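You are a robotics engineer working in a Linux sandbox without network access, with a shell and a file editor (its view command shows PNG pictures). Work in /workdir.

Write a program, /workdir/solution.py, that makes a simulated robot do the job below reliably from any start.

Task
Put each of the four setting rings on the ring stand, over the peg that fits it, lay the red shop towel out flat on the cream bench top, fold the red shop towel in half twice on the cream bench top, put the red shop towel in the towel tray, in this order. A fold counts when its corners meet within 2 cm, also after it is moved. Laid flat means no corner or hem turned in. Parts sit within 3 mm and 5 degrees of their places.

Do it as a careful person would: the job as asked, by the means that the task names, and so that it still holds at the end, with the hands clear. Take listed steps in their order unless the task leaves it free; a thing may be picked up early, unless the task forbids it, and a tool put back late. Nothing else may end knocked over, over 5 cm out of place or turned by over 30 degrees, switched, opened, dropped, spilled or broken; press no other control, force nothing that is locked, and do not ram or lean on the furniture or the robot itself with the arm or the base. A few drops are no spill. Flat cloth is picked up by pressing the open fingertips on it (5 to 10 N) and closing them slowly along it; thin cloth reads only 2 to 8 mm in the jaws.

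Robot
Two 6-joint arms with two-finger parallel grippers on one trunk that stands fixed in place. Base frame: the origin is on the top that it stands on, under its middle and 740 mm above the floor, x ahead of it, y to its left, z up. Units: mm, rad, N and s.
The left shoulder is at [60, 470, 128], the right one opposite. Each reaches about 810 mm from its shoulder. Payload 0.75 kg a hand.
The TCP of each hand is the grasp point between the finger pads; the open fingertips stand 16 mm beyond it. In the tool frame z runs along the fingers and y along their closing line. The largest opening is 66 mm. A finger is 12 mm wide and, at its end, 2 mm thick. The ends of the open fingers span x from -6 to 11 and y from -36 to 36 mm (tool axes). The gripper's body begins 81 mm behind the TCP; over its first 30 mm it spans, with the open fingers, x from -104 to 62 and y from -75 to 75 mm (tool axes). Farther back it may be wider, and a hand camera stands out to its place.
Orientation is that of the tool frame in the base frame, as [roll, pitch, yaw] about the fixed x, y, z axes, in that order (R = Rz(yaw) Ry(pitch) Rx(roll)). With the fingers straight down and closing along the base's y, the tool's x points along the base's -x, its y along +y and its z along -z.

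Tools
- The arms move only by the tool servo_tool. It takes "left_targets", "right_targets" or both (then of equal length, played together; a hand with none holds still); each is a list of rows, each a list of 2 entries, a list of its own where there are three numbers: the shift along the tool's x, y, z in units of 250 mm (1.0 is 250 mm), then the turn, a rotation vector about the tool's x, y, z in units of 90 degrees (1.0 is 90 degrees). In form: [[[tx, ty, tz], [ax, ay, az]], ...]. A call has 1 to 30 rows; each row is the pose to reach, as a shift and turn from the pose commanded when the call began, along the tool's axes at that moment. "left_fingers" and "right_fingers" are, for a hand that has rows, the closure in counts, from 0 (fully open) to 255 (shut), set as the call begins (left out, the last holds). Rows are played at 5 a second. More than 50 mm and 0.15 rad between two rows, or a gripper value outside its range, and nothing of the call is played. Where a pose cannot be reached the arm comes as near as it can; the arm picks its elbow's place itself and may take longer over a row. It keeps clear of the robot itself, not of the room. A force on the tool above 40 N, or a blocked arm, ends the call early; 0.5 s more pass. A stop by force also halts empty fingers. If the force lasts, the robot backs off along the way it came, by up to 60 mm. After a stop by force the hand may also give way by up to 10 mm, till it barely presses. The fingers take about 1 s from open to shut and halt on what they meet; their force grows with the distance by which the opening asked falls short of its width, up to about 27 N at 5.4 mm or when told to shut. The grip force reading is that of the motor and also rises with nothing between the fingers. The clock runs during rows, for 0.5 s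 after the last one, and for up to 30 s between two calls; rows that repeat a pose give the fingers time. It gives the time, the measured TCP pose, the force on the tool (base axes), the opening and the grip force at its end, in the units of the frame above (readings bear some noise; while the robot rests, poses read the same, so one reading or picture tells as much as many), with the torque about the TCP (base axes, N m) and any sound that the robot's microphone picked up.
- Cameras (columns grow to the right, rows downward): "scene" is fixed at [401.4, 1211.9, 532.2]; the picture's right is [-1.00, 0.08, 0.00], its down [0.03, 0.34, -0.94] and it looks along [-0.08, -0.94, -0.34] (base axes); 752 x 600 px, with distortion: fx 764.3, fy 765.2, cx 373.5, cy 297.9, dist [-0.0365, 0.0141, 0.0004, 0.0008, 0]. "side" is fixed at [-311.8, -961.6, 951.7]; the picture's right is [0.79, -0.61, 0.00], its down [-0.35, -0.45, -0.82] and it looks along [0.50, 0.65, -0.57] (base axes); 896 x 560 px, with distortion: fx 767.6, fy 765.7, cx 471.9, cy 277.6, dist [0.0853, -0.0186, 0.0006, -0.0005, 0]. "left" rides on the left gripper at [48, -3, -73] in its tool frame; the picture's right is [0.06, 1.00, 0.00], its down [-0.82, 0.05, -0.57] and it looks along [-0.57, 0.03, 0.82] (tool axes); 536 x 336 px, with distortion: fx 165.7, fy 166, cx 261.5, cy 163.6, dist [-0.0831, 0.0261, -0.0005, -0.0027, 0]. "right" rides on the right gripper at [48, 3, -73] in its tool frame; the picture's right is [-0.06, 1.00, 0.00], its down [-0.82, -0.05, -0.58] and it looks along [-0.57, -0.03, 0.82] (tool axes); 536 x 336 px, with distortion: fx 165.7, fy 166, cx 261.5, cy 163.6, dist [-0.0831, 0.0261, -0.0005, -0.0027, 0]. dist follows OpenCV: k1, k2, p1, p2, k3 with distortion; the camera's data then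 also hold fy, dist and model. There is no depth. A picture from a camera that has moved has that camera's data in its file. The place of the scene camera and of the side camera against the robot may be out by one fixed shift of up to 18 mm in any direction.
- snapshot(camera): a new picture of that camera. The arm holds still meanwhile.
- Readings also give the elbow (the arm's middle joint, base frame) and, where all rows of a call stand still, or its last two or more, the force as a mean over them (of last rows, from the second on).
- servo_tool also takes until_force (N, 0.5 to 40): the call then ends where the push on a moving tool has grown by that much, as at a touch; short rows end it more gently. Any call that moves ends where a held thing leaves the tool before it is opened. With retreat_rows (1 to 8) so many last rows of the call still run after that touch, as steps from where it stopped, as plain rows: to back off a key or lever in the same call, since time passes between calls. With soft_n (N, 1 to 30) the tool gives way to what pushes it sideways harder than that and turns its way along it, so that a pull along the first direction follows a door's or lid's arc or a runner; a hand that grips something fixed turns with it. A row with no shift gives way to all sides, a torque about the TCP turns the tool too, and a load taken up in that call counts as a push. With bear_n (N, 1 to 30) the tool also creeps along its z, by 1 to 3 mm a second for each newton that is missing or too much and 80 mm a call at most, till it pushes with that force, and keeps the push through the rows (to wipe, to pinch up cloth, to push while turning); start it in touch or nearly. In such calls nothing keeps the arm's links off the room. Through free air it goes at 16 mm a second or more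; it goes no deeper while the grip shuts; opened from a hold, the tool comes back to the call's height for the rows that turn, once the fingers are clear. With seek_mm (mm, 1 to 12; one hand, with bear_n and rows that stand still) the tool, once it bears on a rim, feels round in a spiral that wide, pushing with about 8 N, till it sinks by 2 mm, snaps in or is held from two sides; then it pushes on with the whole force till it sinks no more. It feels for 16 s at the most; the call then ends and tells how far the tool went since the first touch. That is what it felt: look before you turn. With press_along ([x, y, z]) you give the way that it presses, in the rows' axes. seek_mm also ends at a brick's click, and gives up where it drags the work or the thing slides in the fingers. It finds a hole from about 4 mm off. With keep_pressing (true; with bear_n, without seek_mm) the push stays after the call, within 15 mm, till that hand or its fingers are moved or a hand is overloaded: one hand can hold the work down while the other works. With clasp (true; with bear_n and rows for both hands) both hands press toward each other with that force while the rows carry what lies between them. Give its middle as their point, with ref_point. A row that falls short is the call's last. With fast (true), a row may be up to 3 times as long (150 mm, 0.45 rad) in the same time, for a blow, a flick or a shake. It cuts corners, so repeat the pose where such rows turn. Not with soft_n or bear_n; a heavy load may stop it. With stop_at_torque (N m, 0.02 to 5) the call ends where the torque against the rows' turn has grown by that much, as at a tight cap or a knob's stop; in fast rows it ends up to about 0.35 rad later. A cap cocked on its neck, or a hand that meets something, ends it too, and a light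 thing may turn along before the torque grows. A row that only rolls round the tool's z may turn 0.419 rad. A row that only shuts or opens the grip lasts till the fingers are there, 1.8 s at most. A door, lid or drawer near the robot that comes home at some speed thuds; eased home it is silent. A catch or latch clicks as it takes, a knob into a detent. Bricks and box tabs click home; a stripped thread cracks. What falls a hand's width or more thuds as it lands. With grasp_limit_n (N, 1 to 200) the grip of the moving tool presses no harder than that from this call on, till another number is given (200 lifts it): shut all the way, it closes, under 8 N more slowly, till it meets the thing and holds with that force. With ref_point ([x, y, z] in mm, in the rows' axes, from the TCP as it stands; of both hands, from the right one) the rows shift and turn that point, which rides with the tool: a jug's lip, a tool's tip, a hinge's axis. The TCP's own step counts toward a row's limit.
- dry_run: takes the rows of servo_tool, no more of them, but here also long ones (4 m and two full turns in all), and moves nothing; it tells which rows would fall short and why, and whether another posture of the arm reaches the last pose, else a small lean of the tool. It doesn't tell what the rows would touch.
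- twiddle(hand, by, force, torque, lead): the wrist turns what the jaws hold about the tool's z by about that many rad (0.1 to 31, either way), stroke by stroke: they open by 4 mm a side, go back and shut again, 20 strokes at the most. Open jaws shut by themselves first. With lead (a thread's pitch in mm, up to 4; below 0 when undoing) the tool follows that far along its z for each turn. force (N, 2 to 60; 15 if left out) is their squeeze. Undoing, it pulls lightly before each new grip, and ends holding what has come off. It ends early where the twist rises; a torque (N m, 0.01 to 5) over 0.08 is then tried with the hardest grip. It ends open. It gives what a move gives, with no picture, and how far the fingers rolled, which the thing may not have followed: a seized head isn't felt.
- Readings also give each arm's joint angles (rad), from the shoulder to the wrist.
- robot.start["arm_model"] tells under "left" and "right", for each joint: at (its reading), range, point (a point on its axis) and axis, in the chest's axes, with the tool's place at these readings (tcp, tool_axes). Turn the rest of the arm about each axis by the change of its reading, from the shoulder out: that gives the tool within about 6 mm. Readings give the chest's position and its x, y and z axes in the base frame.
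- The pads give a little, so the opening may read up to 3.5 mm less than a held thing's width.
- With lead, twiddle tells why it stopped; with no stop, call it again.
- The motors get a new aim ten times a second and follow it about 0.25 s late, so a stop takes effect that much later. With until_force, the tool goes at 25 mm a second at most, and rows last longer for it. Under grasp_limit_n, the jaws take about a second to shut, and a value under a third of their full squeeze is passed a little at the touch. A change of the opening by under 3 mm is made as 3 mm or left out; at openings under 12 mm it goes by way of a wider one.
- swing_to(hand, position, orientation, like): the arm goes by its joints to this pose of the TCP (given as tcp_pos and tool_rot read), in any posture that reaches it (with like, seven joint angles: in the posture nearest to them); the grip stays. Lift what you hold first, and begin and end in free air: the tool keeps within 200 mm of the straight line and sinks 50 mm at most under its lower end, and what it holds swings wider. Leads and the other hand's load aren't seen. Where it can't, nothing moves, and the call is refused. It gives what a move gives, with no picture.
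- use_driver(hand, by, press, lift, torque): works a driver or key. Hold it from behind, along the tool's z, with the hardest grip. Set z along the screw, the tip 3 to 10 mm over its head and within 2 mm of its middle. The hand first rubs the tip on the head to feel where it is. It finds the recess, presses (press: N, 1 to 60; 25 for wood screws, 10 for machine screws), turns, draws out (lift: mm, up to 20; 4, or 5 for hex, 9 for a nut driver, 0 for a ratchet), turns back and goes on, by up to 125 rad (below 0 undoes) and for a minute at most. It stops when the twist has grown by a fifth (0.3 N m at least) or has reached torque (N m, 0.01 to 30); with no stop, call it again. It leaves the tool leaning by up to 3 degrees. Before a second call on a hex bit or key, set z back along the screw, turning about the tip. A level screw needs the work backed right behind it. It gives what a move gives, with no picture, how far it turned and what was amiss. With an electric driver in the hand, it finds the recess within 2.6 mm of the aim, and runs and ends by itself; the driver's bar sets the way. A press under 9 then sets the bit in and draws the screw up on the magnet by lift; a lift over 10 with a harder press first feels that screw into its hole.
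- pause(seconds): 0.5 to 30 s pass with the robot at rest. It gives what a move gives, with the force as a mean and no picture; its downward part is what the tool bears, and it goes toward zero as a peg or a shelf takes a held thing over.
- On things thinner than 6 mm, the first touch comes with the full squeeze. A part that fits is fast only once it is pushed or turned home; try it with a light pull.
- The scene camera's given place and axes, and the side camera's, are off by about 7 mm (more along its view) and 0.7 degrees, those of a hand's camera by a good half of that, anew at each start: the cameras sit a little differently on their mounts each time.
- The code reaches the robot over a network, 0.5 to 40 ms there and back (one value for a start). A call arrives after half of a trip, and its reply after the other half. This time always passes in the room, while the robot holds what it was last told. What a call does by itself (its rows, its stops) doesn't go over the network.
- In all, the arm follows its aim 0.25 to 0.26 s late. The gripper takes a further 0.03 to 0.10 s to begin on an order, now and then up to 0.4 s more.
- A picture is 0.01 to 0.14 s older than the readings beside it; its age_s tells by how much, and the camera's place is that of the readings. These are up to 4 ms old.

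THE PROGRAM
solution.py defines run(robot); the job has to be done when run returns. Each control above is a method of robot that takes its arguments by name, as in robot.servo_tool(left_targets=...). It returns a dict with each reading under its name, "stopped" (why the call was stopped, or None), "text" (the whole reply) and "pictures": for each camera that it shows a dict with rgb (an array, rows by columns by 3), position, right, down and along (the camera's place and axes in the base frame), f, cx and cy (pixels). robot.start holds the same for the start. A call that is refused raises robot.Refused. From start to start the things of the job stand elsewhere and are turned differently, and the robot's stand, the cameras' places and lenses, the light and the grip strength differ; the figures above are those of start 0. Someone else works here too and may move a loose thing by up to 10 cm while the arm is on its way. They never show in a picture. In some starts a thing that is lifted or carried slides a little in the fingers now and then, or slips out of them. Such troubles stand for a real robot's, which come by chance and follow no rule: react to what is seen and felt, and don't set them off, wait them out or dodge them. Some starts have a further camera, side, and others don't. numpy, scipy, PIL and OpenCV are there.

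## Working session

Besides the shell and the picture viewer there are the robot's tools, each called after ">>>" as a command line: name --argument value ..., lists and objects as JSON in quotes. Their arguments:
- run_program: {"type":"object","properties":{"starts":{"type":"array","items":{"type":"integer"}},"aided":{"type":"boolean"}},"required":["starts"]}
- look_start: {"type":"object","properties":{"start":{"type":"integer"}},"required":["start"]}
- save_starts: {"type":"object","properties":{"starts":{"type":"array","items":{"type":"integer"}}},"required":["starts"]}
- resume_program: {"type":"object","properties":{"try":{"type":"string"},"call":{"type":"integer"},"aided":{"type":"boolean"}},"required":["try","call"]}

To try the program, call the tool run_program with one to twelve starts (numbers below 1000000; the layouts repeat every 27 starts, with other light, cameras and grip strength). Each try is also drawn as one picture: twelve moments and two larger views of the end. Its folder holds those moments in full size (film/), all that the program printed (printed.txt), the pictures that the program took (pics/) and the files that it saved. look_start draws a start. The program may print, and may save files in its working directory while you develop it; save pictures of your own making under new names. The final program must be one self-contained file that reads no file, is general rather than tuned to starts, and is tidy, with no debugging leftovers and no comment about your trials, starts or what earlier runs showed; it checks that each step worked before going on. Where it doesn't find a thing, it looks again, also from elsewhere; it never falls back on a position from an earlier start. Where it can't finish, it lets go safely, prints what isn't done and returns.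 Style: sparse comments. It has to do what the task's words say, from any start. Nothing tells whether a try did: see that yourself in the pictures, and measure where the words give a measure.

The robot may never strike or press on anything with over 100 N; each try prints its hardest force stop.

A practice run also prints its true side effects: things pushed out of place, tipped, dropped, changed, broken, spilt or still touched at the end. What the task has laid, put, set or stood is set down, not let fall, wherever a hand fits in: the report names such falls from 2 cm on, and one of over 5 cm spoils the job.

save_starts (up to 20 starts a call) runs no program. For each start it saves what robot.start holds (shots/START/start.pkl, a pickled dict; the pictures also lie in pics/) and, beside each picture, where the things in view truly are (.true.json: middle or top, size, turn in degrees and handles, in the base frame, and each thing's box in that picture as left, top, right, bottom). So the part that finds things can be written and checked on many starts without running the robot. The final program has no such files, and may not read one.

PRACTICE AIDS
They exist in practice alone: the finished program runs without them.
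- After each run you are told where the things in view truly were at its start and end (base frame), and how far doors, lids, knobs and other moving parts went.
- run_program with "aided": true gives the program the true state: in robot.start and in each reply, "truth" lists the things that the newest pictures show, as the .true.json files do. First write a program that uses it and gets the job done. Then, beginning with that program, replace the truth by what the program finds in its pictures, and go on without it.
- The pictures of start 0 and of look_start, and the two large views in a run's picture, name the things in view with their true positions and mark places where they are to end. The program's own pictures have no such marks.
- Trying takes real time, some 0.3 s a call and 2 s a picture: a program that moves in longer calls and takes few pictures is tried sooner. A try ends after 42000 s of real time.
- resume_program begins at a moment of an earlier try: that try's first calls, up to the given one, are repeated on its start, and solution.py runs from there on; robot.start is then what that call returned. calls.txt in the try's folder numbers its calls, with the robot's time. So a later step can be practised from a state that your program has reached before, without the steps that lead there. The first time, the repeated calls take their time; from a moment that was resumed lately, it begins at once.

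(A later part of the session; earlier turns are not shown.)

```bash
cd /workdir && cat src/a_core.py
```

```text
"""Rings onto their pegs, then spread, fold and stow the shop towel."""
import itertools

import cv2
import numpy as np
from scipy.optimize import least_squares
from scipy.spatial.transform import Rotation

cv2.setNumThreads(1)

HANDS = ("left", "right")
JOINTS = [0, 1, 3, 4, 5, 6]
UP = np.array([0.0, 0.0, 1.0])
OPEN = 66.0
TIP = 16.0
CLEAR = 125.0


class Trouble(Exception):
    """A step did not work out."""


class Lost(Trouble):
    """A thing is not where it was."""


class Missed(Trouble):
    """The fingers shut on nothing."""


class Refusal(Trouble):
    """The robot would not make a move."""


# ---------------------------------------------------------------- geometry

def rot(v):
    return cv2.Rodrigues(np.asarray(v, float))[0]


def rot_y(a):
    c, s = np.cos(a), np.sin(a)
    return np.array([[c, 0, s], [0, 1, 0], [-s, 0, c]])


def rot_z(a):
    c, s = np.cos(a), np.sin(a)
    return np.array([[c, -s, 0], [s, c, 0], [0, 0, 1]])


def turn_of(R):
    return Rotation.from_matrix(R).as_rotvec()


def pose(p, R):
    T = np.eye(4)
    T[:3, :3], T[:3, 3] = R, p
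    return T


def invert(T):
    return pose(-T[:3, :3].T @ T[:3, 3], T[:3, :3].T)


def carry(T, points):
    return np.asarray(points, float) @ T[:3, :3].T + T[:3, 3]


def shifted(T, d):
    return pose(T[:3, 3] + d, T[:3, :3])


def blend(A, B, t):
    R = A[:3, :3] @ rot(t * turn_of(A[:3, :3].T @ B[:3, :3]))
    return pose(A[:3, 3] + t * (B[:3, 3] - A[:3, 3]), R)


def gap(A, B):
    """Distance and angle between two poses."""
    c = (np.sum(A[:3, :3] * B[:3, :3]) - 1) / 2
    return norm(A[:3, 3] - B[:3, 3]), np.arccos(np.clip(c, -1, 1))


def norm(v):
    return np.linalg.norm(v, axis=-1)


def unit(v):
    v = np.asarray(v, float)
    return v / np.maximum(norm(v), 1e-9)[..., None]


def way(a):
    return np.stack([np.cos(a), np.sin(a)], -1)


def bearing(v):
    return np.arctan2(v[..., 1], v[..., 0])


def wrap(a):
    return (a + np.pi) % (2 * np.pi) - np.pi


def across(v):
    return np.stack([-v[..., 1], v[..., 0]], -1)


def at(xy, z):
    xy = np.asarray(xy, float)[..., :2]
    return np.concatenate([xy, np.broadcast_to(z, xy.shape[:-1])[..., None]], -1)


def frame(place):
    """The pose of a thing that stands at (x, y, turn)."""
    return pose(at(place, 0.0), rot_z(place[2]))


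def compass(n):
    return way(np.arange(n) * 2 * np.pi / n)


def attitude(heading, lean=0.0, toward=None):
    """Fingers down, camera facing `heading`, fingers leaning by `lean` to `toward`."""
    toward = heading if toward is None else toward
    return rot_z(toward) @ rot_y(-lean) @ rot_z(heading - toward) @ np.diag([-1.0, 1.0, -1.0])


# ---------------------------------------------------------------- arms

class Arm:
    """Kinematics of one arm, its calibration and what it was last told."""

    def __init__(self, name, start):
        model = start["arm_model"][name]
        points = np.array(model["point"])[JOINTS]
        q = np.array(model["at"])[JOINTS]
        self.name = name
        self.limits = np.array(model["range"])[JOINTS]
        self.sign = np.sign(model["axis"][0][2])
        self.shoulder = points[1] + start["chest position"]
        self.upper = (rot_z(self.sign * q[0]) @ rot_y(q[1])).T @ (points[2] - points[1]) * [1, 0, 1]
        self.fore = norm(points[4] - points[2])
        self.hand = norm(np.array(model["tcp"]) - points[4])
        self.rest = pose(self.shoulder * [1, 1, 0] + [260, 0, 280], attitude(0.0))
        self.offset = np.zeros(6)
        self.mount_given = None
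        self.mount_error = np.eye(4)
        self.read(start)
        self.forget_command()

    def read(self, reply):
        R = Rotation.from_euler("xyz", reply[self.name + "_tool_rot"]).as_matrix()
        self.reading = pose(reply[self.name + "_tcp_pos"], R)
        self.q = self.joints(self.reading)
        self.force = np.array(reply.get(self.name + "_mean force", reply[self.name + "_contact_force"]))
        self.width = reply[self.name + "_gripper_width"]

    def forget_command(self):
        self.command = self.q - (self.play(self.q, 1) + self.play(self.q, -1)) / 2
        self.in_step = False

    def strayed(self):
        lag = self.q - self.command
        return np.any(lag < self.play(self.q, 1) - 0.06) or np.any(lag > self.play(self.q, -1) + 0.06)

    def tool(self, q):
        base = rot_z(self.sign * q[0])
        elbow = base @ rot_y(q[1] + q[2])
        R = elbow @ rot_z(self.sign * q[3]) @ rot_y(q[4]) @ rot_z(self.sign * q[5])
        p = self.shoulder + base @ rot_y(q[1]) @ self.upper + elbow[:, 2] * self.fore + R[:, 2] * self.hand
        return pose(p, R)

    def joints(self, T):
        w = T[:3, 3] - self.hand * T[:3, 2] - self.shoulder
        a, b, d = norm(self.upper), self.fore, norm(w)
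        crank = np.arctan2(self.upper[0], self.upper[2])
        bend = np.arccos(np.clip((d * d - a * a - b * b) / (2 * a * b), -1, 1))
        slope = np.arctan2(np.hypot(w[0], w[1]), w[2]) - np.arctan2(b * np.sin(bend), a + b * np.cos(bend))
        swing = np.arctan2(w[1], w[0])
        R = (rot_z(swing) @ rot_y(slope + bend)).T @ T[:3, :3]
        roll, pitch = np.arctan2(R[1, 2], R[0, 2]), np.arccos(np.clip(R[2, 2], -1, 1))
        spin = np.arctan2(R[2, 1], -R[2, 0])
        if abs(roll) > 2.0 and pitch < 0.8:
            roll, pitch, spin = wrap(roll + np.pi), -pitch, wrap(spin + np.pi)
        return np.array([self.sign * swing, slope - crank, bend + crank, self.sign * roll, pitch, self.sign * spin])

    def stretch(self, T):
        return norm(T[:3, 3] - self.hand * T[:3, 2] - self.shoulder)

    def reaches(self, T, stretch=586.0):
        if not 170 < self.stretch(T) < stretch:
            return False
        q, margin = self.joints(T) - self.offset, np.array([0.1, 0.05, 0.1, 0.1, 0.08, 0.18])
        inside = np.all(q > self.limits[:, 0] + margin) and np.all(q < self.limits[:, 1] - margin)
        return bool(inside and q[4] > 0.15 and abs(q[3]) < 1.9)

    def can_follow(self, route):
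        """Whether all poses are in reach, without a joint having to swing round between them."""
        q = np.array([self.joints(T) for T in route])
        return all(self.reaches(T, 600) for T in route[1:]) and np.abs(np.diff(q, axis=0)).max() < 2.0

    def play(self, q, direction):
        """How far each joint stays off its command after moving that way."""
        out = norm((rot_y(q[1]) @ self.upper + rot_y(q[1] + q[2])[:, 2] * self.fore)[:1])
        rising = np.array([-3.0, 2.0, -1.0, -3.0, -4.0, -4.0])
        falling = np.array([3.0, 0.085 * out, 16.0, 3.0, 4.0, 4.0])
        return np.where(np.asarray(direction) > 0, rising, falling) / 1000

    @property
    def true(self):
        return self.tool(self.q + self.offset)

    @property
    def mount(self):
        return self.mount_given @ self.mount_error

    def outward(self, p):
        return bearing(np.asarray(p, float)[:2] - self.shoulder[:2])

    def span(self, p):
        return norm(np.asarray(p, float)[..., :2] - self.shoulder[:2])


class Rig:
    """Moves and pictures, all in calibrated poses."""

    def __init__(self, robot):
        self.robot = robot
        self.arms = {h: Arm(h, robot.start) for h in HANDS}
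        self.stopped = None
        for h, arm in self.arms.items():
            arm.mount_given = invert(arm.reading) @ View(robot.start["pictures"][h]).T

    def call(self, tool, **arguments):
        try:
            reply = getattr(self.robot, tool)(**arguments)
        except self.robot.Refused as refusal:
            raise Refusal(str(refusal))
        for arm in self.arms.values():
            arm.read(reply)
        self.stopped = reply["stopped"]
        return reply

    def pause(self, seconds=0.5):
        self.call("pause", seconds=seconds)

    def look(self, hand):
        view = View(self.robot.snapshot(camera=hand)["pictures"][hand])
        view.arm = arm = self.arms[hand]
        view.q = arm.joints(view.T @ invert(arm.mount_given))
        view.width = arm.width
        view.place()
        dbg_view(view)  #DBG
        return view

    def send(self, paths, widths=None, **options):
        """Play joint commands as rows."""
        rows = max(len(p) for p in paths.values())
        paths = {h: list(p) + [p[-1]] * (rows - len(p)) for h, p in paths.items()}
        for first in range(0, rows, 30):
            arguments = dict(options)
            for h, path in paths.items():
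                arm = self.arms[h]
                back = invert(arm.tool(arm.command))
                steps = [back @ arm.tool(q) for q in path[first:first + 30]]
                arguments[h + "_targets"] = [
                    [(D[:3, 3] / 250).tolist(), (turn_of(D[:3, :3]) / (np.pi / 2)).tolist()] for D in steps]
                if widths and h in widths:
                    arguments[h + "_fingers"] = int(round(255 * (1 - np.clip(widths[h] / OPEN, 0, 1))))
            self.call("servo_tool", **arguments)
            for h, path in paths.items():
                self.arms[h].command = path[first:first + 30][-1]
                dbg_stray(self.arms[h], options)  #DBG
                if self.stopped or "bear_n" in options or self.arms[h].strayed():
                    self.arms[h].forget_command()
            if self.stopped:
                raise Trouble(self.stopped)

    def follow(self, paths, rest=1, **options):
        """Follow true joint paths, leading each joint by its play."""
        commands = {}
        for h, path in paths.items():
            arm = self.arms[h]
            last, lag, commands[h] = arm.q, arm.q - arm.command, []
            for q in path:
                q = q - arm.offset
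                step = q - last
                if np.abs(step).max() > 1.0:
                    raise Refusal("the wrist can't follow that way")
                room = np.minimum(4 * np.abs(step), 0.02)
                lag = lag + np.clip(arm.play(q, step) - lag, -room, room)
                commands[h].append(q - lag)
                last = q
            commands[h] += commands[h][-1:] * rest
        self.send(self.within_row_limits(commands, 3.1 if options.get("fast") else 1), **options)

    def within_row_limits(self, commands, pace=1):
        rows = max(len(p) for p in commands.values())
        paths = {h: [self.arms[h].command] + p + p[-1:] * (rows - len(p)) for h, p in commands.items()}
        out = {h: [] for h in paths}
        for k in range(rows):
            gaps = [gap(self.arms[h].tool(p[k]), self.arms[h].tool(p[k + 1])) for h, p in paths.items()]
            n = int(max(max(d / 47, a / 0.14) for d, a in gaps) / pace) + 1
            for h, p in paths.items():
                out[h] += [p[k] + (p[k + 1] - p[k]) * (i + 1) / n for i in range(n)]
        return out

    def move(self, goals, step=30.0, **options):
        """Straight moves through one pose or a list of poses a hand, the hands in time."""
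        goals = {h: [self.arms[h].true] + (g if isinstance(g, list) else [g]) for h, g in goals.items()}
        paths = {h: [] for h in goals}
        for k in range(len(next(iter(goals.values()))) - 1):
            gaps = [gap(g[k], g[k + 1]) for g in goals.values()]
            n = int(max(max(d / step, a / 0.11) for d, a in gaps)) + 1
            for h, g in goals.items():
                paths[h] += [self.arms[h].joints(blend(g[k], g[k + 1], (i + 1) / n)) for i in range(n)]
        self.follow(paths, **options)

    def travel(self, goals, floor=0.0, step=42.0, **options):
        """Go by the joints, rising to `floor` first and coming down from it last."""
        routes = {}
        for h, goal in goals.items():
            arm = self.arms[h]
            routes[h] = [arm.true, self.raised(arm, arm.true, floor), self.raised(arm, goal, floor), goal]
        if not all(self.arms[h].in_step for h in goals):
            self.move({h: r[1] for h, r in routes.items()})
            for h in goals:
                self.get_in_step(h)
                routes[h][0] = routes[h][1] = self.arms[h].true
        paths = {h: [] for h in goals}
        for k in range(3):
            ends = {h: [self.arms[h].joints(T) for T in r[k:k + 2]] for h, r in routes.items()}
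            size = max(max(gap(r[k], r[k + 1])[0] / step, np.abs(ends[h][1] - ends[h][0]).max() / 0.125)
                       for h, r in routes.items())
            n = int(np.ceil(size - 0.05))
            for h, (a, b) in ends.items():
                for i in range(n):
                    t = (i + 1) / n
                    on_line = self.arms[h].joints(blend(routes[h][k], routes[h][k + 1], t))
                    paths[h].append(a + (b - a) * t if k == 1 else on_line)
        if not next(iter(paths.values())):
            paths = {h: [self.arms[h].joints(goal)] for h, goal in goals.items()}
        self.follow(paths, **options)

    @staticmethod
    def raised(arm, T, z):
        """The pose lifted to height z, drawn toward the shoulder as far as reach demands."""
        if T[2, 3] >= z:
            return T
        T = pose(at(T[:3, 3], z), T[:3, :3])
        for _ in range(40):
            if arm.stretch(T) < 598:
                break
            T = shifted(T, -5 * at(way(arm.outward(T[:3, 3])), 0))
        return T

    def get_in_step(self, hand, goal=None):
        """Rows count from the commanded pose, which only an absolute move makes known."""
        arm = self.arms[hand]
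        if goal is None and arm.in_step:
            return
        q = arm.command
        if goal is not None:
            q = arm.joints(goal) - arm.offset
            q = q - arm.play(q, q - arm.q)
        T = arm.tool(q)
        try:
            self.call("swing_to", hand=hand, position=T[:3, 3].tolist(), like=np.insert(q, 2, 0.0).tolist(),
                      orientation=Rotation.from_matrix(T[:3, :3]).as_euler("xyz").tolist())
        except Refusal:
            dbg('swing refused')  #DBG
            return None if goal is None else self.move({hand: goal}, step=10)
        arm.command, arm.in_step = q, True
        if self.stopped:
            arm.forget_command()
            raise Trouble(self.stopped)

    def creep(self, hand, goals):
        """Go through close-set poses one call each, learning the joints' play on the way."""
        arm, joint, extra = self.arms[hand], np.arange(6), np.zeros((2, 6))
        for goal in goals:
            q = arm.joints(goal) - arm.offset
            step = q - arm.q
            moving, side = np.abs(step) * [450, 450, 380, 200, 200, 60] > 0.25, (step > 0).astype(int)
            lag, expected = arm.q - arm.command, arm.play(q, step)
            command = np.where(moving, q - expected - extra[side, joint], arm.command)
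            n = int(gap(arm.true, goal)[0] / 6) + 1
            first = arm.command + np.where(moving, lag - expected - extra[side, joint], 0) * 0.7
            rows = [first + (command - first) * (k + 1) / n for k in range(n)]
            self.send(self.within_row_limits({hand: rows + rows[-1:]}))
            extra[side, joint] = np.where(moving, arm.q - arm.command - expected, extra[side, joint])
            dbg('    creep', arm.true[:3, 3] - goal[:3, 3], np.degrees(gap(arm.true, goal)[1]), 'F', arm.force)  #DBG

    def grip(self, widths, rows=5, **options):
        self.send({h: [self.arms[h].command] * rows for h in widths}, widths, **options)

    def press(self, hand, force, rows=4, wiggle=0.0, twist=0.0):
        """Bear straight down, circling and twisting a little if asked."""
        arm = self.arms[hand]
        T, t = arm.tool(arm.command), np.linspace(0, 1, rows)
        circle = way(5 * np.pi * t) * np.minimum(1, 3 * np.minimum(t, 1 - t))[:, None]
        path = [arm.joints(pose(T[:3, 3] + at(wiggle * d, 0), rot_z(twist * d[0]) @ T[:3, :3])) for d in circle]
        self.send({hand: path}, bear_n=force, press_along=(-T[2, :3]).tolist())

    def make_room(self, hand):
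        """Send the other arm to its resting place."""
        for h, arm in self.arms.items():
            if h != hand and gap(arm.true, arm.rest)[0] > 40:
                self.travel({h: arm.rest}, floor=CLEAR, rest=0)


# ---------------------------------------------------------------- pictures

class View:
    """One picture with its camera."""

    def __init__(self, picture):
        self.rgb = np.ascontiguousarray(picture["rgb"])
        self.K = np.array([[picture["f"], 0, picture["cx"]],
                           [0, picture.get("fy", picture["f"]), picture["cy"]], [0, 0, 1.0]])
        self.dist = np.array(picture.get("dist", np.zeros(5)), float)
        u, _, v = np.linalg.svd(np.array([picture["right"], picture["down"], picture["along"]], float).T)
        self.T = pose(picture["position"], u @ v)
        self.arm = self.q = self.width = self.tool = self.bench = None

    def place(self):
        self.tool = self.arm.tool(self.q + self.arm.offset)
        self.T = self.tool @ self.arm.mount

    @property
    def eye(self):
        return self.T[:3, 3]

    def project(self, points):
        c = (np.asarray(points, np.float32) - self.eye.astype(np.float32)) @ self.T[:3, :3].astype(np.float32)
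        z = np.maximum(c[..., 2], 1e-3)
        x, y = c[..., 0] / z, c[..., 1] / z
        lost = (x * x + y * y > 6) | (z < 1)
        x, y = np.where(lost, 0, x), np.where(lost, 0, y)
        r = x * x + y * y
        k1, k2, p1, p2, k3 = self.dist.tolist()
        g = 1 + r * (k1 + r * (k2 + r * k3))
        u = (x * g + 2 * p1 * x * y + p2 * (r + 2 * x * x)) * float(self.K[0, 0]) + float(self.K[0, 2])
        v = (y * g + p1 * (r + 2 * y * y) + 2 * p2 * x * y) * float(self.K[1, 1]) + float(self.K[1, 2])
        return np.stack([np.where(lost, -999, u), np.where(lost, -999, v)], -1)

    def rays(self, pixels):
        pixels = np.asarray(pixels, float)
        n = cv2.undistortPointsIter(pixels.reshape(-1, 1, 2), self.K, self.dist, None, None, (3, 20, 1e-6))
        return at(n.reshape(pixels.shape), 1.0) @ self.T[:3, :3].T

    def hit(self, pixels, z=0.0):
        d = self.rays(pixels)
        return self.eye + d * ((z - self.eye[2]) / np.minimum(d[..., 2], -1e-3))[..., None]

    def sample(self, image, points, outside=0):
        uv = self.project(points)
        flat = uv if uv.ndim == 3 else uv.reshape(1, -1, 2)
        out = cv2.remap(image, flat, None, cv2.INTER_LINEAR, borderValue=(outside,) * 4)
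        return out.reshape(uv.shape[:-1] + image.shape[2:])

    def grain(self, points):
        """Size on the bench of one pixel, in mm."""
        depth = np.abs((points - self.eye) @ self.T[:3, 2])
        return depth / self.K[0, 0] * np.sqrt(depth / self.eye[2])

    def tones(self, blur=0.7):
        """Log brightness, redness and blueness against the bench's own colour."""
        log = np.log(cv2.GaussianBlur(self.rgb.astype(np.float32), (0, 0), blur) + 6)
        tone = np.stack([log.mean(2), log[..., 0] - log[..., 1], log[..., 2] - log[..., 1]], -1)
        if self.bench is None:
            t = tone[::4, ::4].reshape(-1, 3)
            h, w = tone.shape[:2]
            p = self.hit(np.stack(np.meshgrid(np.arange(0, w, 4), np.arange(0, h, 4)), -1).reshape(-1, 2))
            pale = (np.abs(t[:, 1]) < 0.25) & (np.abs(t[:, 2] + 0.15) < 0.35) & (t[:, 0] > np.log(60))
            near = pale & (p[:, 0] > 0) & (p[:, 0] < 660) & (np.abs(p[:, 1]) < 530)
            chosen = t[near] if near.sum() > 100 else t[pale] if pale.any() else t
            self.bench = np.median(chosen, 0)
        return tone - self.bench

    def unhidden(self, blur=0.7):
        """The tones, unknown where the robot hides the scene."""
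        tone = self.tones(blur)
        light, red, blue = np.moveaxis(self.tones(1.3), -1, 0)
        dark = (np.abs(red) < 0.2) & (np.abs(blue) < 0.35) & ((light < -1.25) | (light < -0.6) & (blue > 0.045))
        labels = cv2.connectedComponents(dark.astype(np.uint8))[1]
        rim = np.unique(np.r_[labels[0], labels[-1], labels[:, 0], labels[:, -1]])
        tone[grow(grow(np.isin(labels, rim[rim > 0]), 6), -3)] = np.nan
        return tone

    def cover(self, points):
        """Mask of the hull of some points in the picture."""
        hull = cv2.convexHull(np.round(self.project(points)).astype(np.int32).reshape(-1, 2))
        return cv2.fillConvexPoly(np.zeros(self.rgb.shape[:2], np.uint8), hull, 1) > 0


class Grid:
    """A regular raster over the bench; rows run along x and columns along y."""

    def __init__(self, low, high, cell):
        self.low, self.cell = np.array(low, float), cell
        axes = [np.arange(a, b, cell, dtype=np.float32) for a, b in zip(low, high)]
        self.xy = np.stack(np.meshgrid(*axes, indexing="ij"), -1)
        self.shape = self.xy.shape[:2]

    def points(self, z=0.0):
        return at(self.xy, z).astype(np.float32)

    def place(self, index):
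        return self.low + np.asarray(index, float) * self.cell

    def value(self, image, xy, outside=0):
        index = ((np.asarray(xy)[..., 1::-1] - self.low[::-1]) / self.cell).astype(np.float32)
        flat = index if index.ndim == 3 else index.reshape(1, -1, 2)
        out = cv2.remap(np.asarray(image, np.float32), flat, None, cv2.INTER_LINEAR, borderValue=(outside,) * 4)
        return out.reshape(index.shape[:-1] + image.shape[2:])

    def polygon(self, corners):
        mask = np.zeros(self.shape, np.uint8)
        index = (np.asarray(corners)[:, 1::-1] - self.low[::-1]) / self.cell
        return cv2.fillPoly(mask, [np.round(index * 16).astype(np.int32)], 1, shift=4) > 0


def blur(image, sigma):
    return cv2.GaussianBlur(np.asarray(image, np.float32), (0, 0), sigma)


def grow(mask, radius):
    """Dilate, or erode for a negative radius."""
    disc = cv2.getStructuringElement(cv2.MORPH_ELLIPSE, (2 * abs(radius) + 1,) * 2)
    return (cv2.dilate if radius > 0 else cv2.erode)(mask.astype(np.uint8), disc) > 0


def largest(mask):
    n, labels, stats, _ = cv2.connectedComponentsWithStats(mask.astype(np.uint8))
    return labels == 1 + np.argmax(stats[1:, cv2.CC_STAT_AREA]) if n > 1 else mask
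```

```bash
cd /workdir && ls dev && cat dev/go.sh dev/build.py dev/x_full.py && cat dev/x_k3.py
```

```text
__pycache__
bad.py
batch.py
build.py
chain.py
chain2.py
cz.py
dbg.py
dec.py
ed.py
f1.py
f1b.py
face.py
fake.py
fit.py
fit2.py
fr.py
go.sh
k1.py
last.sh
lay.py
layouts.py
lays.py
lib.py
mont.py
off.py
pinches.py
play.py
play2.py
q.py
r.sh
raw.py
res.sh
see.sh
seq.py
sfm.py
shear.py
sol.py
t1.py
t10.py
t11.py
t12.py
t13.py
t2.py
t3.py
t4.py
t5.py
t6.py
t7.py
t8.py
t9.py
trace.py
trans.py
trans2.py
unf.py
vis.py
x_c1.py
x_c10.py
x_c11.py
x_c12.py
x_c2.py
x_c3.py
x_c4.py
x_c5.py
x_c6.py
x_c7.py
x_c8.py
x_c9.py
x_cal.py
x_e1.py
x_e10.py
x_e2.py
x_e3.py
x_e4.py
x_e5.py
x_e6.py
x_e7.py
x_e8.py
x_e9.py
x_f1.py
x_f2.py
x_f3.py
x_f4.py
x_f5.py
x_f6.py
x_full.py
x_k1.py
x_k2.py
x_k3.py
x_l1.py
x_m1.py
x_q.py
x_r1.py
x_r2.py
x_set.py
x_t1.py
x_tmp.py
x_w1.py
x_w2.py
xlib.py
xlib_old.py
zoom.py
#!/bin/bash
cd /workdir/dev; cat xlib.py $1 > /tmp/x.py; python3 build.py /tmp/x.py; cd /tmp; python3 -c "import sys; sys.path.insert(0,'/workdir'); import solution"
import sys,glob,re
final='--final' in sys.argv
extra=[a for a in sys.argv[1:] if not a.startswith('--')]
src=''.join(open(f).read() for f in sorted(glob.glob('/workdir/src/[a-y]_*.py')))
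if final:
    src=''.join(l for l in src.splitlines(True) if '#DBG' not in l)
    src=src.rstrip()+'\n'
else:
    src=src.replace('import itertools\n',"import sys; sys.path.insert(0,'/workdir/dev')\nfrom dbg import *\nimport itertools\n",1)
    open('/workdir/dev/sol.py','w').write(src)
    for e in extra: src+='\n'+open(e).read()
open('/workdir/solution.py','w').write(src)
_inspect=Towel.inspect; _finish=Towel.finish
def _spy(s,c,f):
    if STATE['t']>LIMIT and not f: raise Trouble('time')
    return _inspect(s,c,f)
def _again(s):
    while 1:
        _finish(s); dbg('FINISHED')
        if STATE['t']>LIMIT-150: return
        s.folds=None
Towel.inspect=_spy; Towel.finish=_again; LIMIT=1300
if 'start' in os.getcwd():
    EAR=[48,75][VARIANT()%2]
    if VARIANT()//2%2: NIP.update(t2=0.5,tf=0.3,end=30)
def run0(robot):
    v=NEXT(); T=load(robot,v.pop('ck')); s=Shape([T.rig.look(h) for h in HANDS],T.world)
    for op in v['ops']:
        if isinstance(op,dict): NIP.update(op)
        elif op in (1,2,3): s=T.inspect((T.first_fold,T.second_fold,T.stow)[op-1](s,0),op); dbg_stage(T,'step%d'%op,s)
```

```bash
cd /workdir && cat dev/dbg.py dev/xlib.py; cat dev/x_k2.py dev/x_w2.py; cat dev/seq.py dev/face.py
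```

```text
import sys, os, pickle, time, cv2, numpy as np
np.set_printoptions(precision=2,suppress=True,linewidth=220)
STATE={'t0':0,'robot':None,'n':0,'truth':None,'t':0,'views':0}
def _f(a):
    if isinstance(a,(float,np.floating)): return '%.2f'%a
    return str(a)
def dbg(*a):
    with open('log.txt','a') as f: print('[%d %.0fs]'%(STATE['n'],STATE['t']),*[_f(x) for x in a],file=f)
def truth(name=None):
    T=STATE.setdefault('things',{})
    return T if name is None else T.get(name)
def _note(r):
    if 'time' in r: STATE['t0']=STATE['t']; STATE['t']=r['time']
    for t in r.get('truth') or []:
        STATE.setdefault('things',{})[t['name']+('_top' if 'top' in t else '')]=t
class Spy:
    def __init__(s,robot): s.r=robot; s.start=robot.start; s.Refused=robot.Refused; _note(robot.start); STATE['robot']=s
    def __getattr__(s,n):
        def f(**k):
            r=getattr(s.r,n)(**k); STATE['n']+=1; _note(r); STATE['last']=r; _text(n,r); return r
        return f
def dbg_view(v):
    v.call=STATE['n']; v.truth=dict(truth())
    d=dict(call=v.call,hand=v.arm.name,q=v.q,T=v.T,tool=v.tool,K=v.K,dist=v.dist,width=v.width,truth=v.truth,t=STATE['t'],png=cv2.imencode('.png',v.rgb[...,::-1])[1])
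    with open('views.pkl','ab') as f: pickle.dump(d,f)
def save(name,obj): pickle.dump(obj,open(name+'.pkl','wb'))
def show(name,img):
    img=np.asarray(img)
    if img.dtype!=np.uint8: img=np.clip(img*255,0,255).astype(np.uint8)
    cv2.imwrite('%04d_%s.png'%(STATE['n'],name),img[...,::-1] if img.ndim==3 else img)
def snap(*cams):
    for c in cams: STATE['robot'].snapshot(camera=c)
def checkpoint(rig,**extra):
    d=dict(arms={h:dict(a.__dict__) for h,a in rig.arms.items()},n=STATE['n'],things=STATE.get('things'),extra=extra)
    save('ck_%d'%STATE['n'],d); save('ck_last',d); dbg('checkpoint',STATE['n'],time.strftime('%H:%M:%S'))
def restore(robot,Rig,Arm,path):
    import glob
    d=pickle.load(open('/workdir/runs/'+path+'.pkl','rb'))
    STATE['things']=d['things'] or {}
    robot=Spy(robot); STATE['n']=d['n']
    rig=Rig.__new__(Rig); rig.robot=robot; rig.stopped=None; rig.arms={}
    for h,x in d['arms'].items(): a=Arm.__new__(Arm); a.__dict__.update(x); rig.arms[h]=a
    return rig,d['extra']
def towel():
    t=truth('red shop towel'); return {k:t[k] for k in t if k not in('name','box')}
def corners():
    t=truth('red shop towel'); return np.array(t['own_corners']) if t else np.zeros((4,3))
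def dbg_shape(s,tone):
    if STATE.get('robot') is None: return
    C=corners(); t=truth('red shop towel') or {}
    dbg('shape area %.2f'%s.area,'len',[int(x.length) for x in s.sides],'bow',[int(x.bow) for x in s.sides],'corners',s.corners.round().astype(int).tolist(),'| true',C.astype(int).tolist(),t.get('lies_open'),t.get('top_z'))
    im=np.clip(np.exp(tone[...,:1]+np.stack([tone[...,1]*2-tone[...,2],-tone[...,1]-tone[...,2],tone[...,2]*2-tone[...,1]],-1)/3)*190,0,255).astype(np.uint8)
    im=np.ascontiguousarray(im); px=lambda p: tuple(np.round((np.array(p)[1::-1]-s.grid.low[::-1])/s.grid.cell).astype(int).tolist())
    for c in s.corners: cv2.circle(im,px(c),3,(0,0,255),1)
    for c in C: cv2.circle(im,px(c),2,(0,255,0),-1)
    j,i=px(s.centre); im=cv2.copyMakeBorder(im,170,170,170,170,0)[i:i+340,j:j+340]
    show('shape',im[::-1,::-1])
def dbg_pinch(what,rig,poses):
    for h,T in poses.items():
        a=rig.arms[h]; tip=lambda T:T[:3,3]+16*T[:3,2]; d=tip(a.true)-tip(T)
        dbg(' ',what,h,'at',tip(T)[:2].round(),'err',d.round(1),'closing %.1f'%(d@T[:3,1]),'lean %.2f'%np.arccos(-T[2,2]),'F',a.force[2],'w',a.width)
def dbg_keep(t,what):
    checkpoint(t.rig,world=t.world.__dict__,place=t.place,what=what)
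def dbg_snap(what):
    r=STATE['robot'].snapshot(camera='scene'); p=r['pictures']['scene']
    show(what,np.ascontiguousarray(p['rgb'][30:430,176:576])); dbg('  '+what,corners().astype(int).tolist())
def VARIANT():
    return int(os.getcwd().split('start')[-1])

def _text(n,r):
    import re
    L=[l for l in r.get('text','').splitlines() if l.strip() and not re.match(r'(time|left_\w+|right_\w+|chest \w+|left_joint angles|right_joint angles|left_mean force|right_mean force|truth)\b',l)]
    if L and n!='snapshot':
        with open('text.txt','a') as f: print('[%d]'%STATE['n'],n,' | '.join(L)[:500],file=f)

def dbg_stray(a,options):
    if 'bear_n' not in options and a.strayed(): dbg('STRAYED',a.name,((a.q-a.command)*1000).round(),'q',a.q,'F',a.force)
def dbg_snap(what,cam='scene'):
    r=STATE['robot'].snapshot(camera=cam); p=r['pictures'][cam]
    im=p['rgb'][30:430,176:576] if cam=='scene' else p['rgb'][60:460,300:700]
    show(what,np.ascontiguousarray(im)); dbg('  '+what,corners().astype(int).tolist())
def MINE():
    return os.getcwd().split('/')[-1]
def dbg_snap(what,cam='scene'):
    if cam not in STATE['robot'].start['pictures']: cam='scene'
    r=STATE['robot'].snapshot(camera=cam); p=r['pictures'][cam]
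    if cam=='scene': im=p['rgb'][30:430,176:576]
    else:
        c=corners().mean(0)-p['position']; z=c@p['along']; u=int(p['cx']+p['f']*(c@p['right'])/z); v=int(p['cy']+p['f']*(c@p['down'])/z)-20
        im=cv2.resize(cv2.copyMakeBorder(p['rgb'],100,100,100,100,0)[v:v+200,u:u+200],None,fx=2,fy=2,interpolation=cv2.INTER_CUBIC)
    show(what,np.ascontiguousarray(im)); dbg('  '+what,corners().astype(int).tolist())
def NEXT():
    L=open('/tmp/queue.txt').read().splitlines(); open('/tmp/queue.txt','w').write('\n'.join(L[1:])+'\n'); dbg('VARIANT',L[0]); return eval('dict(%s)'%L[0])
def dbg_begin(robot):
    dbg('begin',time.strftime('%H:%M:%S')); return Spy(robot)
def dbg_keep(t,what,rings=None):
    if rings is not None: STATE['rings']=rings
    r=STATE.get('rings')
    dbg('KEEP',what); checkpoint(t.rig,world=t.world.__dict__,folds=t.folds,what=what,home=None if r is None else r.home)
def dbg_stage(T,what,shape):
    C=corners(); D=np.linalg.norm(C[:,None]-C[None],axis=-1); L,a,b=shape.measure()
    dbg('STAGE',what,'near',np.sort(D,1)[:,1].round().astype(int).tolist(),'max %.0f'%D.max(),'open',(truth('red shop towel') or {}).get('lies_open'),'| seen',L.round().astype(int).tolist(),'lacks %.0f strays %.0f area %.3f'%(a,b,shape.area),'|',C.astype(int).tolist()); dbg_keep(T,what)
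def dbg_end(world,rings,undone):
    dbg('END',undone,None if rings.home is None else world.stand-rings.home,time.strftime('%H:%M:%S'))
def dbg_hand(what,cam,point,half=60,k=3):
    r=STATE['robot'].snapshot(camera=cam); p=r['pictures'][cam]; c=np.array(point,float)-p['position']; c=np.array([c@p['right'],c@p['down'],c@p['along']])
    u,v=cv2.projectPoints(c[None],np.zeros(3),np.zeros(3),np.array([[p['f'],0,p['cx']],[0,p['f'],p['cy']],[0,0,1.]]),np.array(p['dist']))[0][0,0].clip(0,[535,335]).astype(int)
    show(what,cv2.resize(cv2.copyMakeBorder(p['rgb'],half,half,half,half,0)[v:v+2*half,u:u+2*half],None,fx=k,fy=k,interpolation=cv2.INTER_CUBIC)); dbg('  '+what,corners().astype(int).tolist())
def cstate(shape):
    C=corners(); B=shape.box(); out=[]
    for c in C:
        b=B[np.linalg.norm(B-c[:2],axis=1).argmin()]; d=np.linalg.norm(b-c[:2])
        out.append((b,'B' if c[2]>3 and (d>11 or c[2]>9) else 'A' if d>13 else '.',int(d),int(c[2])))
    return out
def cstr(S): return ' '.join('%s%d/%d'%s[1:] for s in S)
def dbg_blunt(shape):
    b=shape.blunt(); dbg('CORNERS',*['%s%d/%d'%s[1:]+'/%.0f'%b[np.linalg.norm(shape.corners-s[0],axis=1).argmin()] for s in cstate(shape)])

def I(v): return str(np.round(v).astype(int).tolist()).replace(' ','')
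def dbg_stack(tag,T,d=None):
    if d is not None:
        P=corners(); k=np.argsort(P[:,1]); lo=lambda j:sorted(j,key=lambda k:STATE.get('flatx',-P[:,2])[k]); (rn,rf),(ln,lf)=lo(k[:2]),lo(k[2:]); STATE['o']=[rn,rf,lf,ln]; STATE['d']=d
    elif tag!='carried': STATE['robot'].snapshot(camera='right')
    if 'o' not in STATE: return
    d=STATE['d']; C=corners()[STATE['o']]; a=C[:,:2]@d; b=C[:,:2]@np.array([-d[1],d[0]])
    dbg('STACK',tag,[x.width for x in T.arms.values()],'long',I(a.mean()-a),'side',I(b-b.mean()),'z',I(C[:,2]),'MAX %.0f'%np.linalg.norm(C[:,None,:2]-C[:,:2],axis=-1).max())
_stage=dbg_stage
def dbg_stage(T,what,shape):
    if what=='flat': STATE['flatx']=corners()[:,0]
    _stage(T,what,shape)
def load(robot,RUN):
    rig,x=restore(robot,Rig,Arm,RUN); world=World(rig.arms); world.__dict__.update(x['world'])
    T=Towel(rig,world); T.folds=x.get('folds'); T.rings=STATE['rings']=Rings(rig,world); T.rings.home=x.get('home')
    return T
run0=run
def run(robot):
    import traceback
    try: run0(robot)
    except Exception: dbg('CRASH',traceback.format_exc()); print('crash')
def quick(robot):
    robot=dbg_begin(robot); rig=Rig(robot); world=World(rig.arms); rings,T=Rings(rig,world),Towel(rig,world)
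    get_bearings(rig,world); dbg_keep(T,'aside',rings); return T
def cstate(shape):
    """for each true corner: its box corner, kind, inward displacement, z"""
    C=corners(); B=shape.box(); out=[]
    for c in C:
        b=B[norm(B-c[:2]).argmin()]; d=norm(b-c[:2])
        out.append((b,'B' if c[2]>3 and (d>11 or c[2]>9) else 'A' if d>13 else '.',int(d),int(c[2])))
    return out
def cstr(S): return ' '.join('%s%d/%d'%s[1:] for s in S)
def zoom(T,p,out,tag,turns=(0,)):
    h='left' if out[1]>0 else 'right'; arm=T.arms[h]; T.park([OTHER[h]])
    for lean,z,turn in [(-0.2,45,0)]+[(0.75,28,t) for t in turns]:
        for extra in (0,0.4,-0.4,0.8,-0.8,1.2,-1.2):
            hd=bearing(-out)+turn+extra; G=tip_pose(at(p-(25 if lean>0 else -25)*way(hd),z),attitude(hd,lean))
            if arm.reaches(G,595) and T.room(G,66)>6: break
        else: continue
        T.rig.travel({h:G},floor=90,widths={h:OPEN}); dbg_hand(tag,h,at(p,4),60,3)
    T.withdraw([h])
def report(T,centre,tag):
    s=T.look_closely(T.look(centre)); dbg('RESULT',tag,cstr(cstate(s)),s.blunt().round(),'area %.2f skew %.0f turn %.2f'%(s.area,s.skew(),bearing(s.side(AHEAD).out)),[int(x.length) for x in s.sides],[int(x.bow) for x in s.sides],'top',truth('red shop towel')['top_z']); return s
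def geometry(s,k):
    B=s.box(); b=B[norm(B-corners()[k,:2]).argmin()]; return b,unit(b-B.mean(0))
def run0(robot):
    v=NEXT(); T=load(robot,v.pop('ck')); k=v.pop('k',None)
    s=report(T,corners()[:,:2].mean(0),'before')
    for op in v['ops']:
        if isinstance(op,dict): NIP.update(op)
        elif op=='n': T.untuck(s,norm(s.box()-corners()[k,:2]).argmin()); dbg_snap('after'); s=report(T,corners()[:,:2].mean(0),'nipped')
        elif op=='s': T.square(s); s=report(T,s.centre,'squared'); dbg_keep(T,'sq')
        elif op in (1,2,3): s=T.inspect((T.first_fold,T.second_fold,T.stow)[op-1](s,0),op); dbg_stage(T,'step%d'%op,s)
def run0(robot):
    T=quick(robot); shape=T.search(); STATE['inset']=[22,42][VARIANT()//27%2]
    inspect=T.inspect
    def spy(c,f):
        s=inspect(c,f)
        if s.area>0.85: dbg('CORNERS',cstr(cstate(s)))
        if STATE['t']>640: raise Exception('time')
        return s
    T.inspect=spy
    while 1:
        try:
            shape=T.spread(shape); dbg_stage(T,'flat',shape)
            for k,f in enumerate((T.first_fold,T.second_fold)):
                shape=T.inspect(f(shape,0),k+1); dbg_stage(T,'step%d'%(k+1),shape)
                if not shape.is_folded(k+1): break
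        except Trouble as e: dbg('TROUBLE',e); T.let_go(); shape=T.search()
import sys,re,glob,numpy as np
for d in sorted(glob.glob('runs/%s_*'%sys.argv[1]),key=lambda d:int(d.split('start')[1])):
    if len(sys.argv)>2 and d.split('start')[1] not in sys.argv[2:]: continue
    o=[]; order=range(4)
    for l in open(d+'/log.txt').read().splitlines():
        n=l.split()[0][1:] if l.strip() else ''
        if ' hang1 ' in l: o.append('| U'+n)
        elif ' hang3 ' in l: o.append('| L'+n); order=np.argsort(np.array(eval(l.split('hang3')[1]))[:,2]); o.append('t%d%d'%tuple(sorted(order[:2])))
        elif 'shape area' in l:
            a=l.split()[4][-3:] if l.split()[4][0]=='0' else '1.0'
            if o and re.fullmatch(r'\.\d\d|1\.0',o[-1]) and abs(float(o[-1])-float(a))<0.05: o.pop()
            o.append(a)
        elif 'CORNERS' in l: o.append('('+' '.join(x if x[0]!='.' else '.'+''.join(x.split('/')[2:]) for x in l.split()[3:])+')')
        elif 'TROUBLE' in l: o.append('!'+l.split('TROUBLE')[1][1:22].replace("the fingers didn't ca",'miss'))
        elif 'STAGE' in l: o.append('FLAT' if 'flat' in l else '| %s@%s %s'%(l.split()[3].upper(),n,re.search(r'near (\[.*?\])',l)[1].replace(' ','')))
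        elif 'OP ' in l: o.append('| '+l.split('OP ')[1]+'@'+n)
        elif 'END' in l or 'FAILED' in l or 'Error' in l: o.append(l[:90])
    print(d[5:],' '.join(o))
"""after each lay with area>0.9: face up, trailing corners, deviation of each corner from the parallelogram of the others"""
import sys,re,glob,numpy as np
for d in sorted(sum([glob.glob('runs/%s_*'%a) for a in sys.argv[1:]],[])):
    o=[]; want=False
    for l in open(d+'/log.txt').read().splitlines():
        if ' hang3 ' in l: H=np.array(eval(l.split('hang3')[1])); tr=sorted(np.argsort(H[:,2])[:2]); want=True
        elif ' hang1 ' in l: want=False
        elif 'shape area' in l and want:
            want=False; a=float(l.split()[4])
            if a<0.8: continue
            P=np.array(eval(re.search(r'true (\[\[.*\]\])',l)[1]),float); u,v=P[2,:2]-P[0,:2],P[3,:2]-P[1,:2]; face='+' if u[0]*v[1]-u[1]*v[0]>0 else '-'
            S=np.array(eval(re.search(r'corners (\[\[.*?\]\])',l)[1]),float)
            L=np.linalg.norm(P[:,:2]-np.roll(P[:,:2],1,0),axis=1); short=np.minimum(310-L,310-np.roll(L,-1))
            o.append('%s t%d%d %.2f[%s]'%(face,*tr,a,' '.join('%d%s%d'%(k,'u' if P[k,2]<3.5 else 'o',short[k]) for k in range(4) if short[k]>9)))
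    if o: print(d[5:],' | '.join(o))
```

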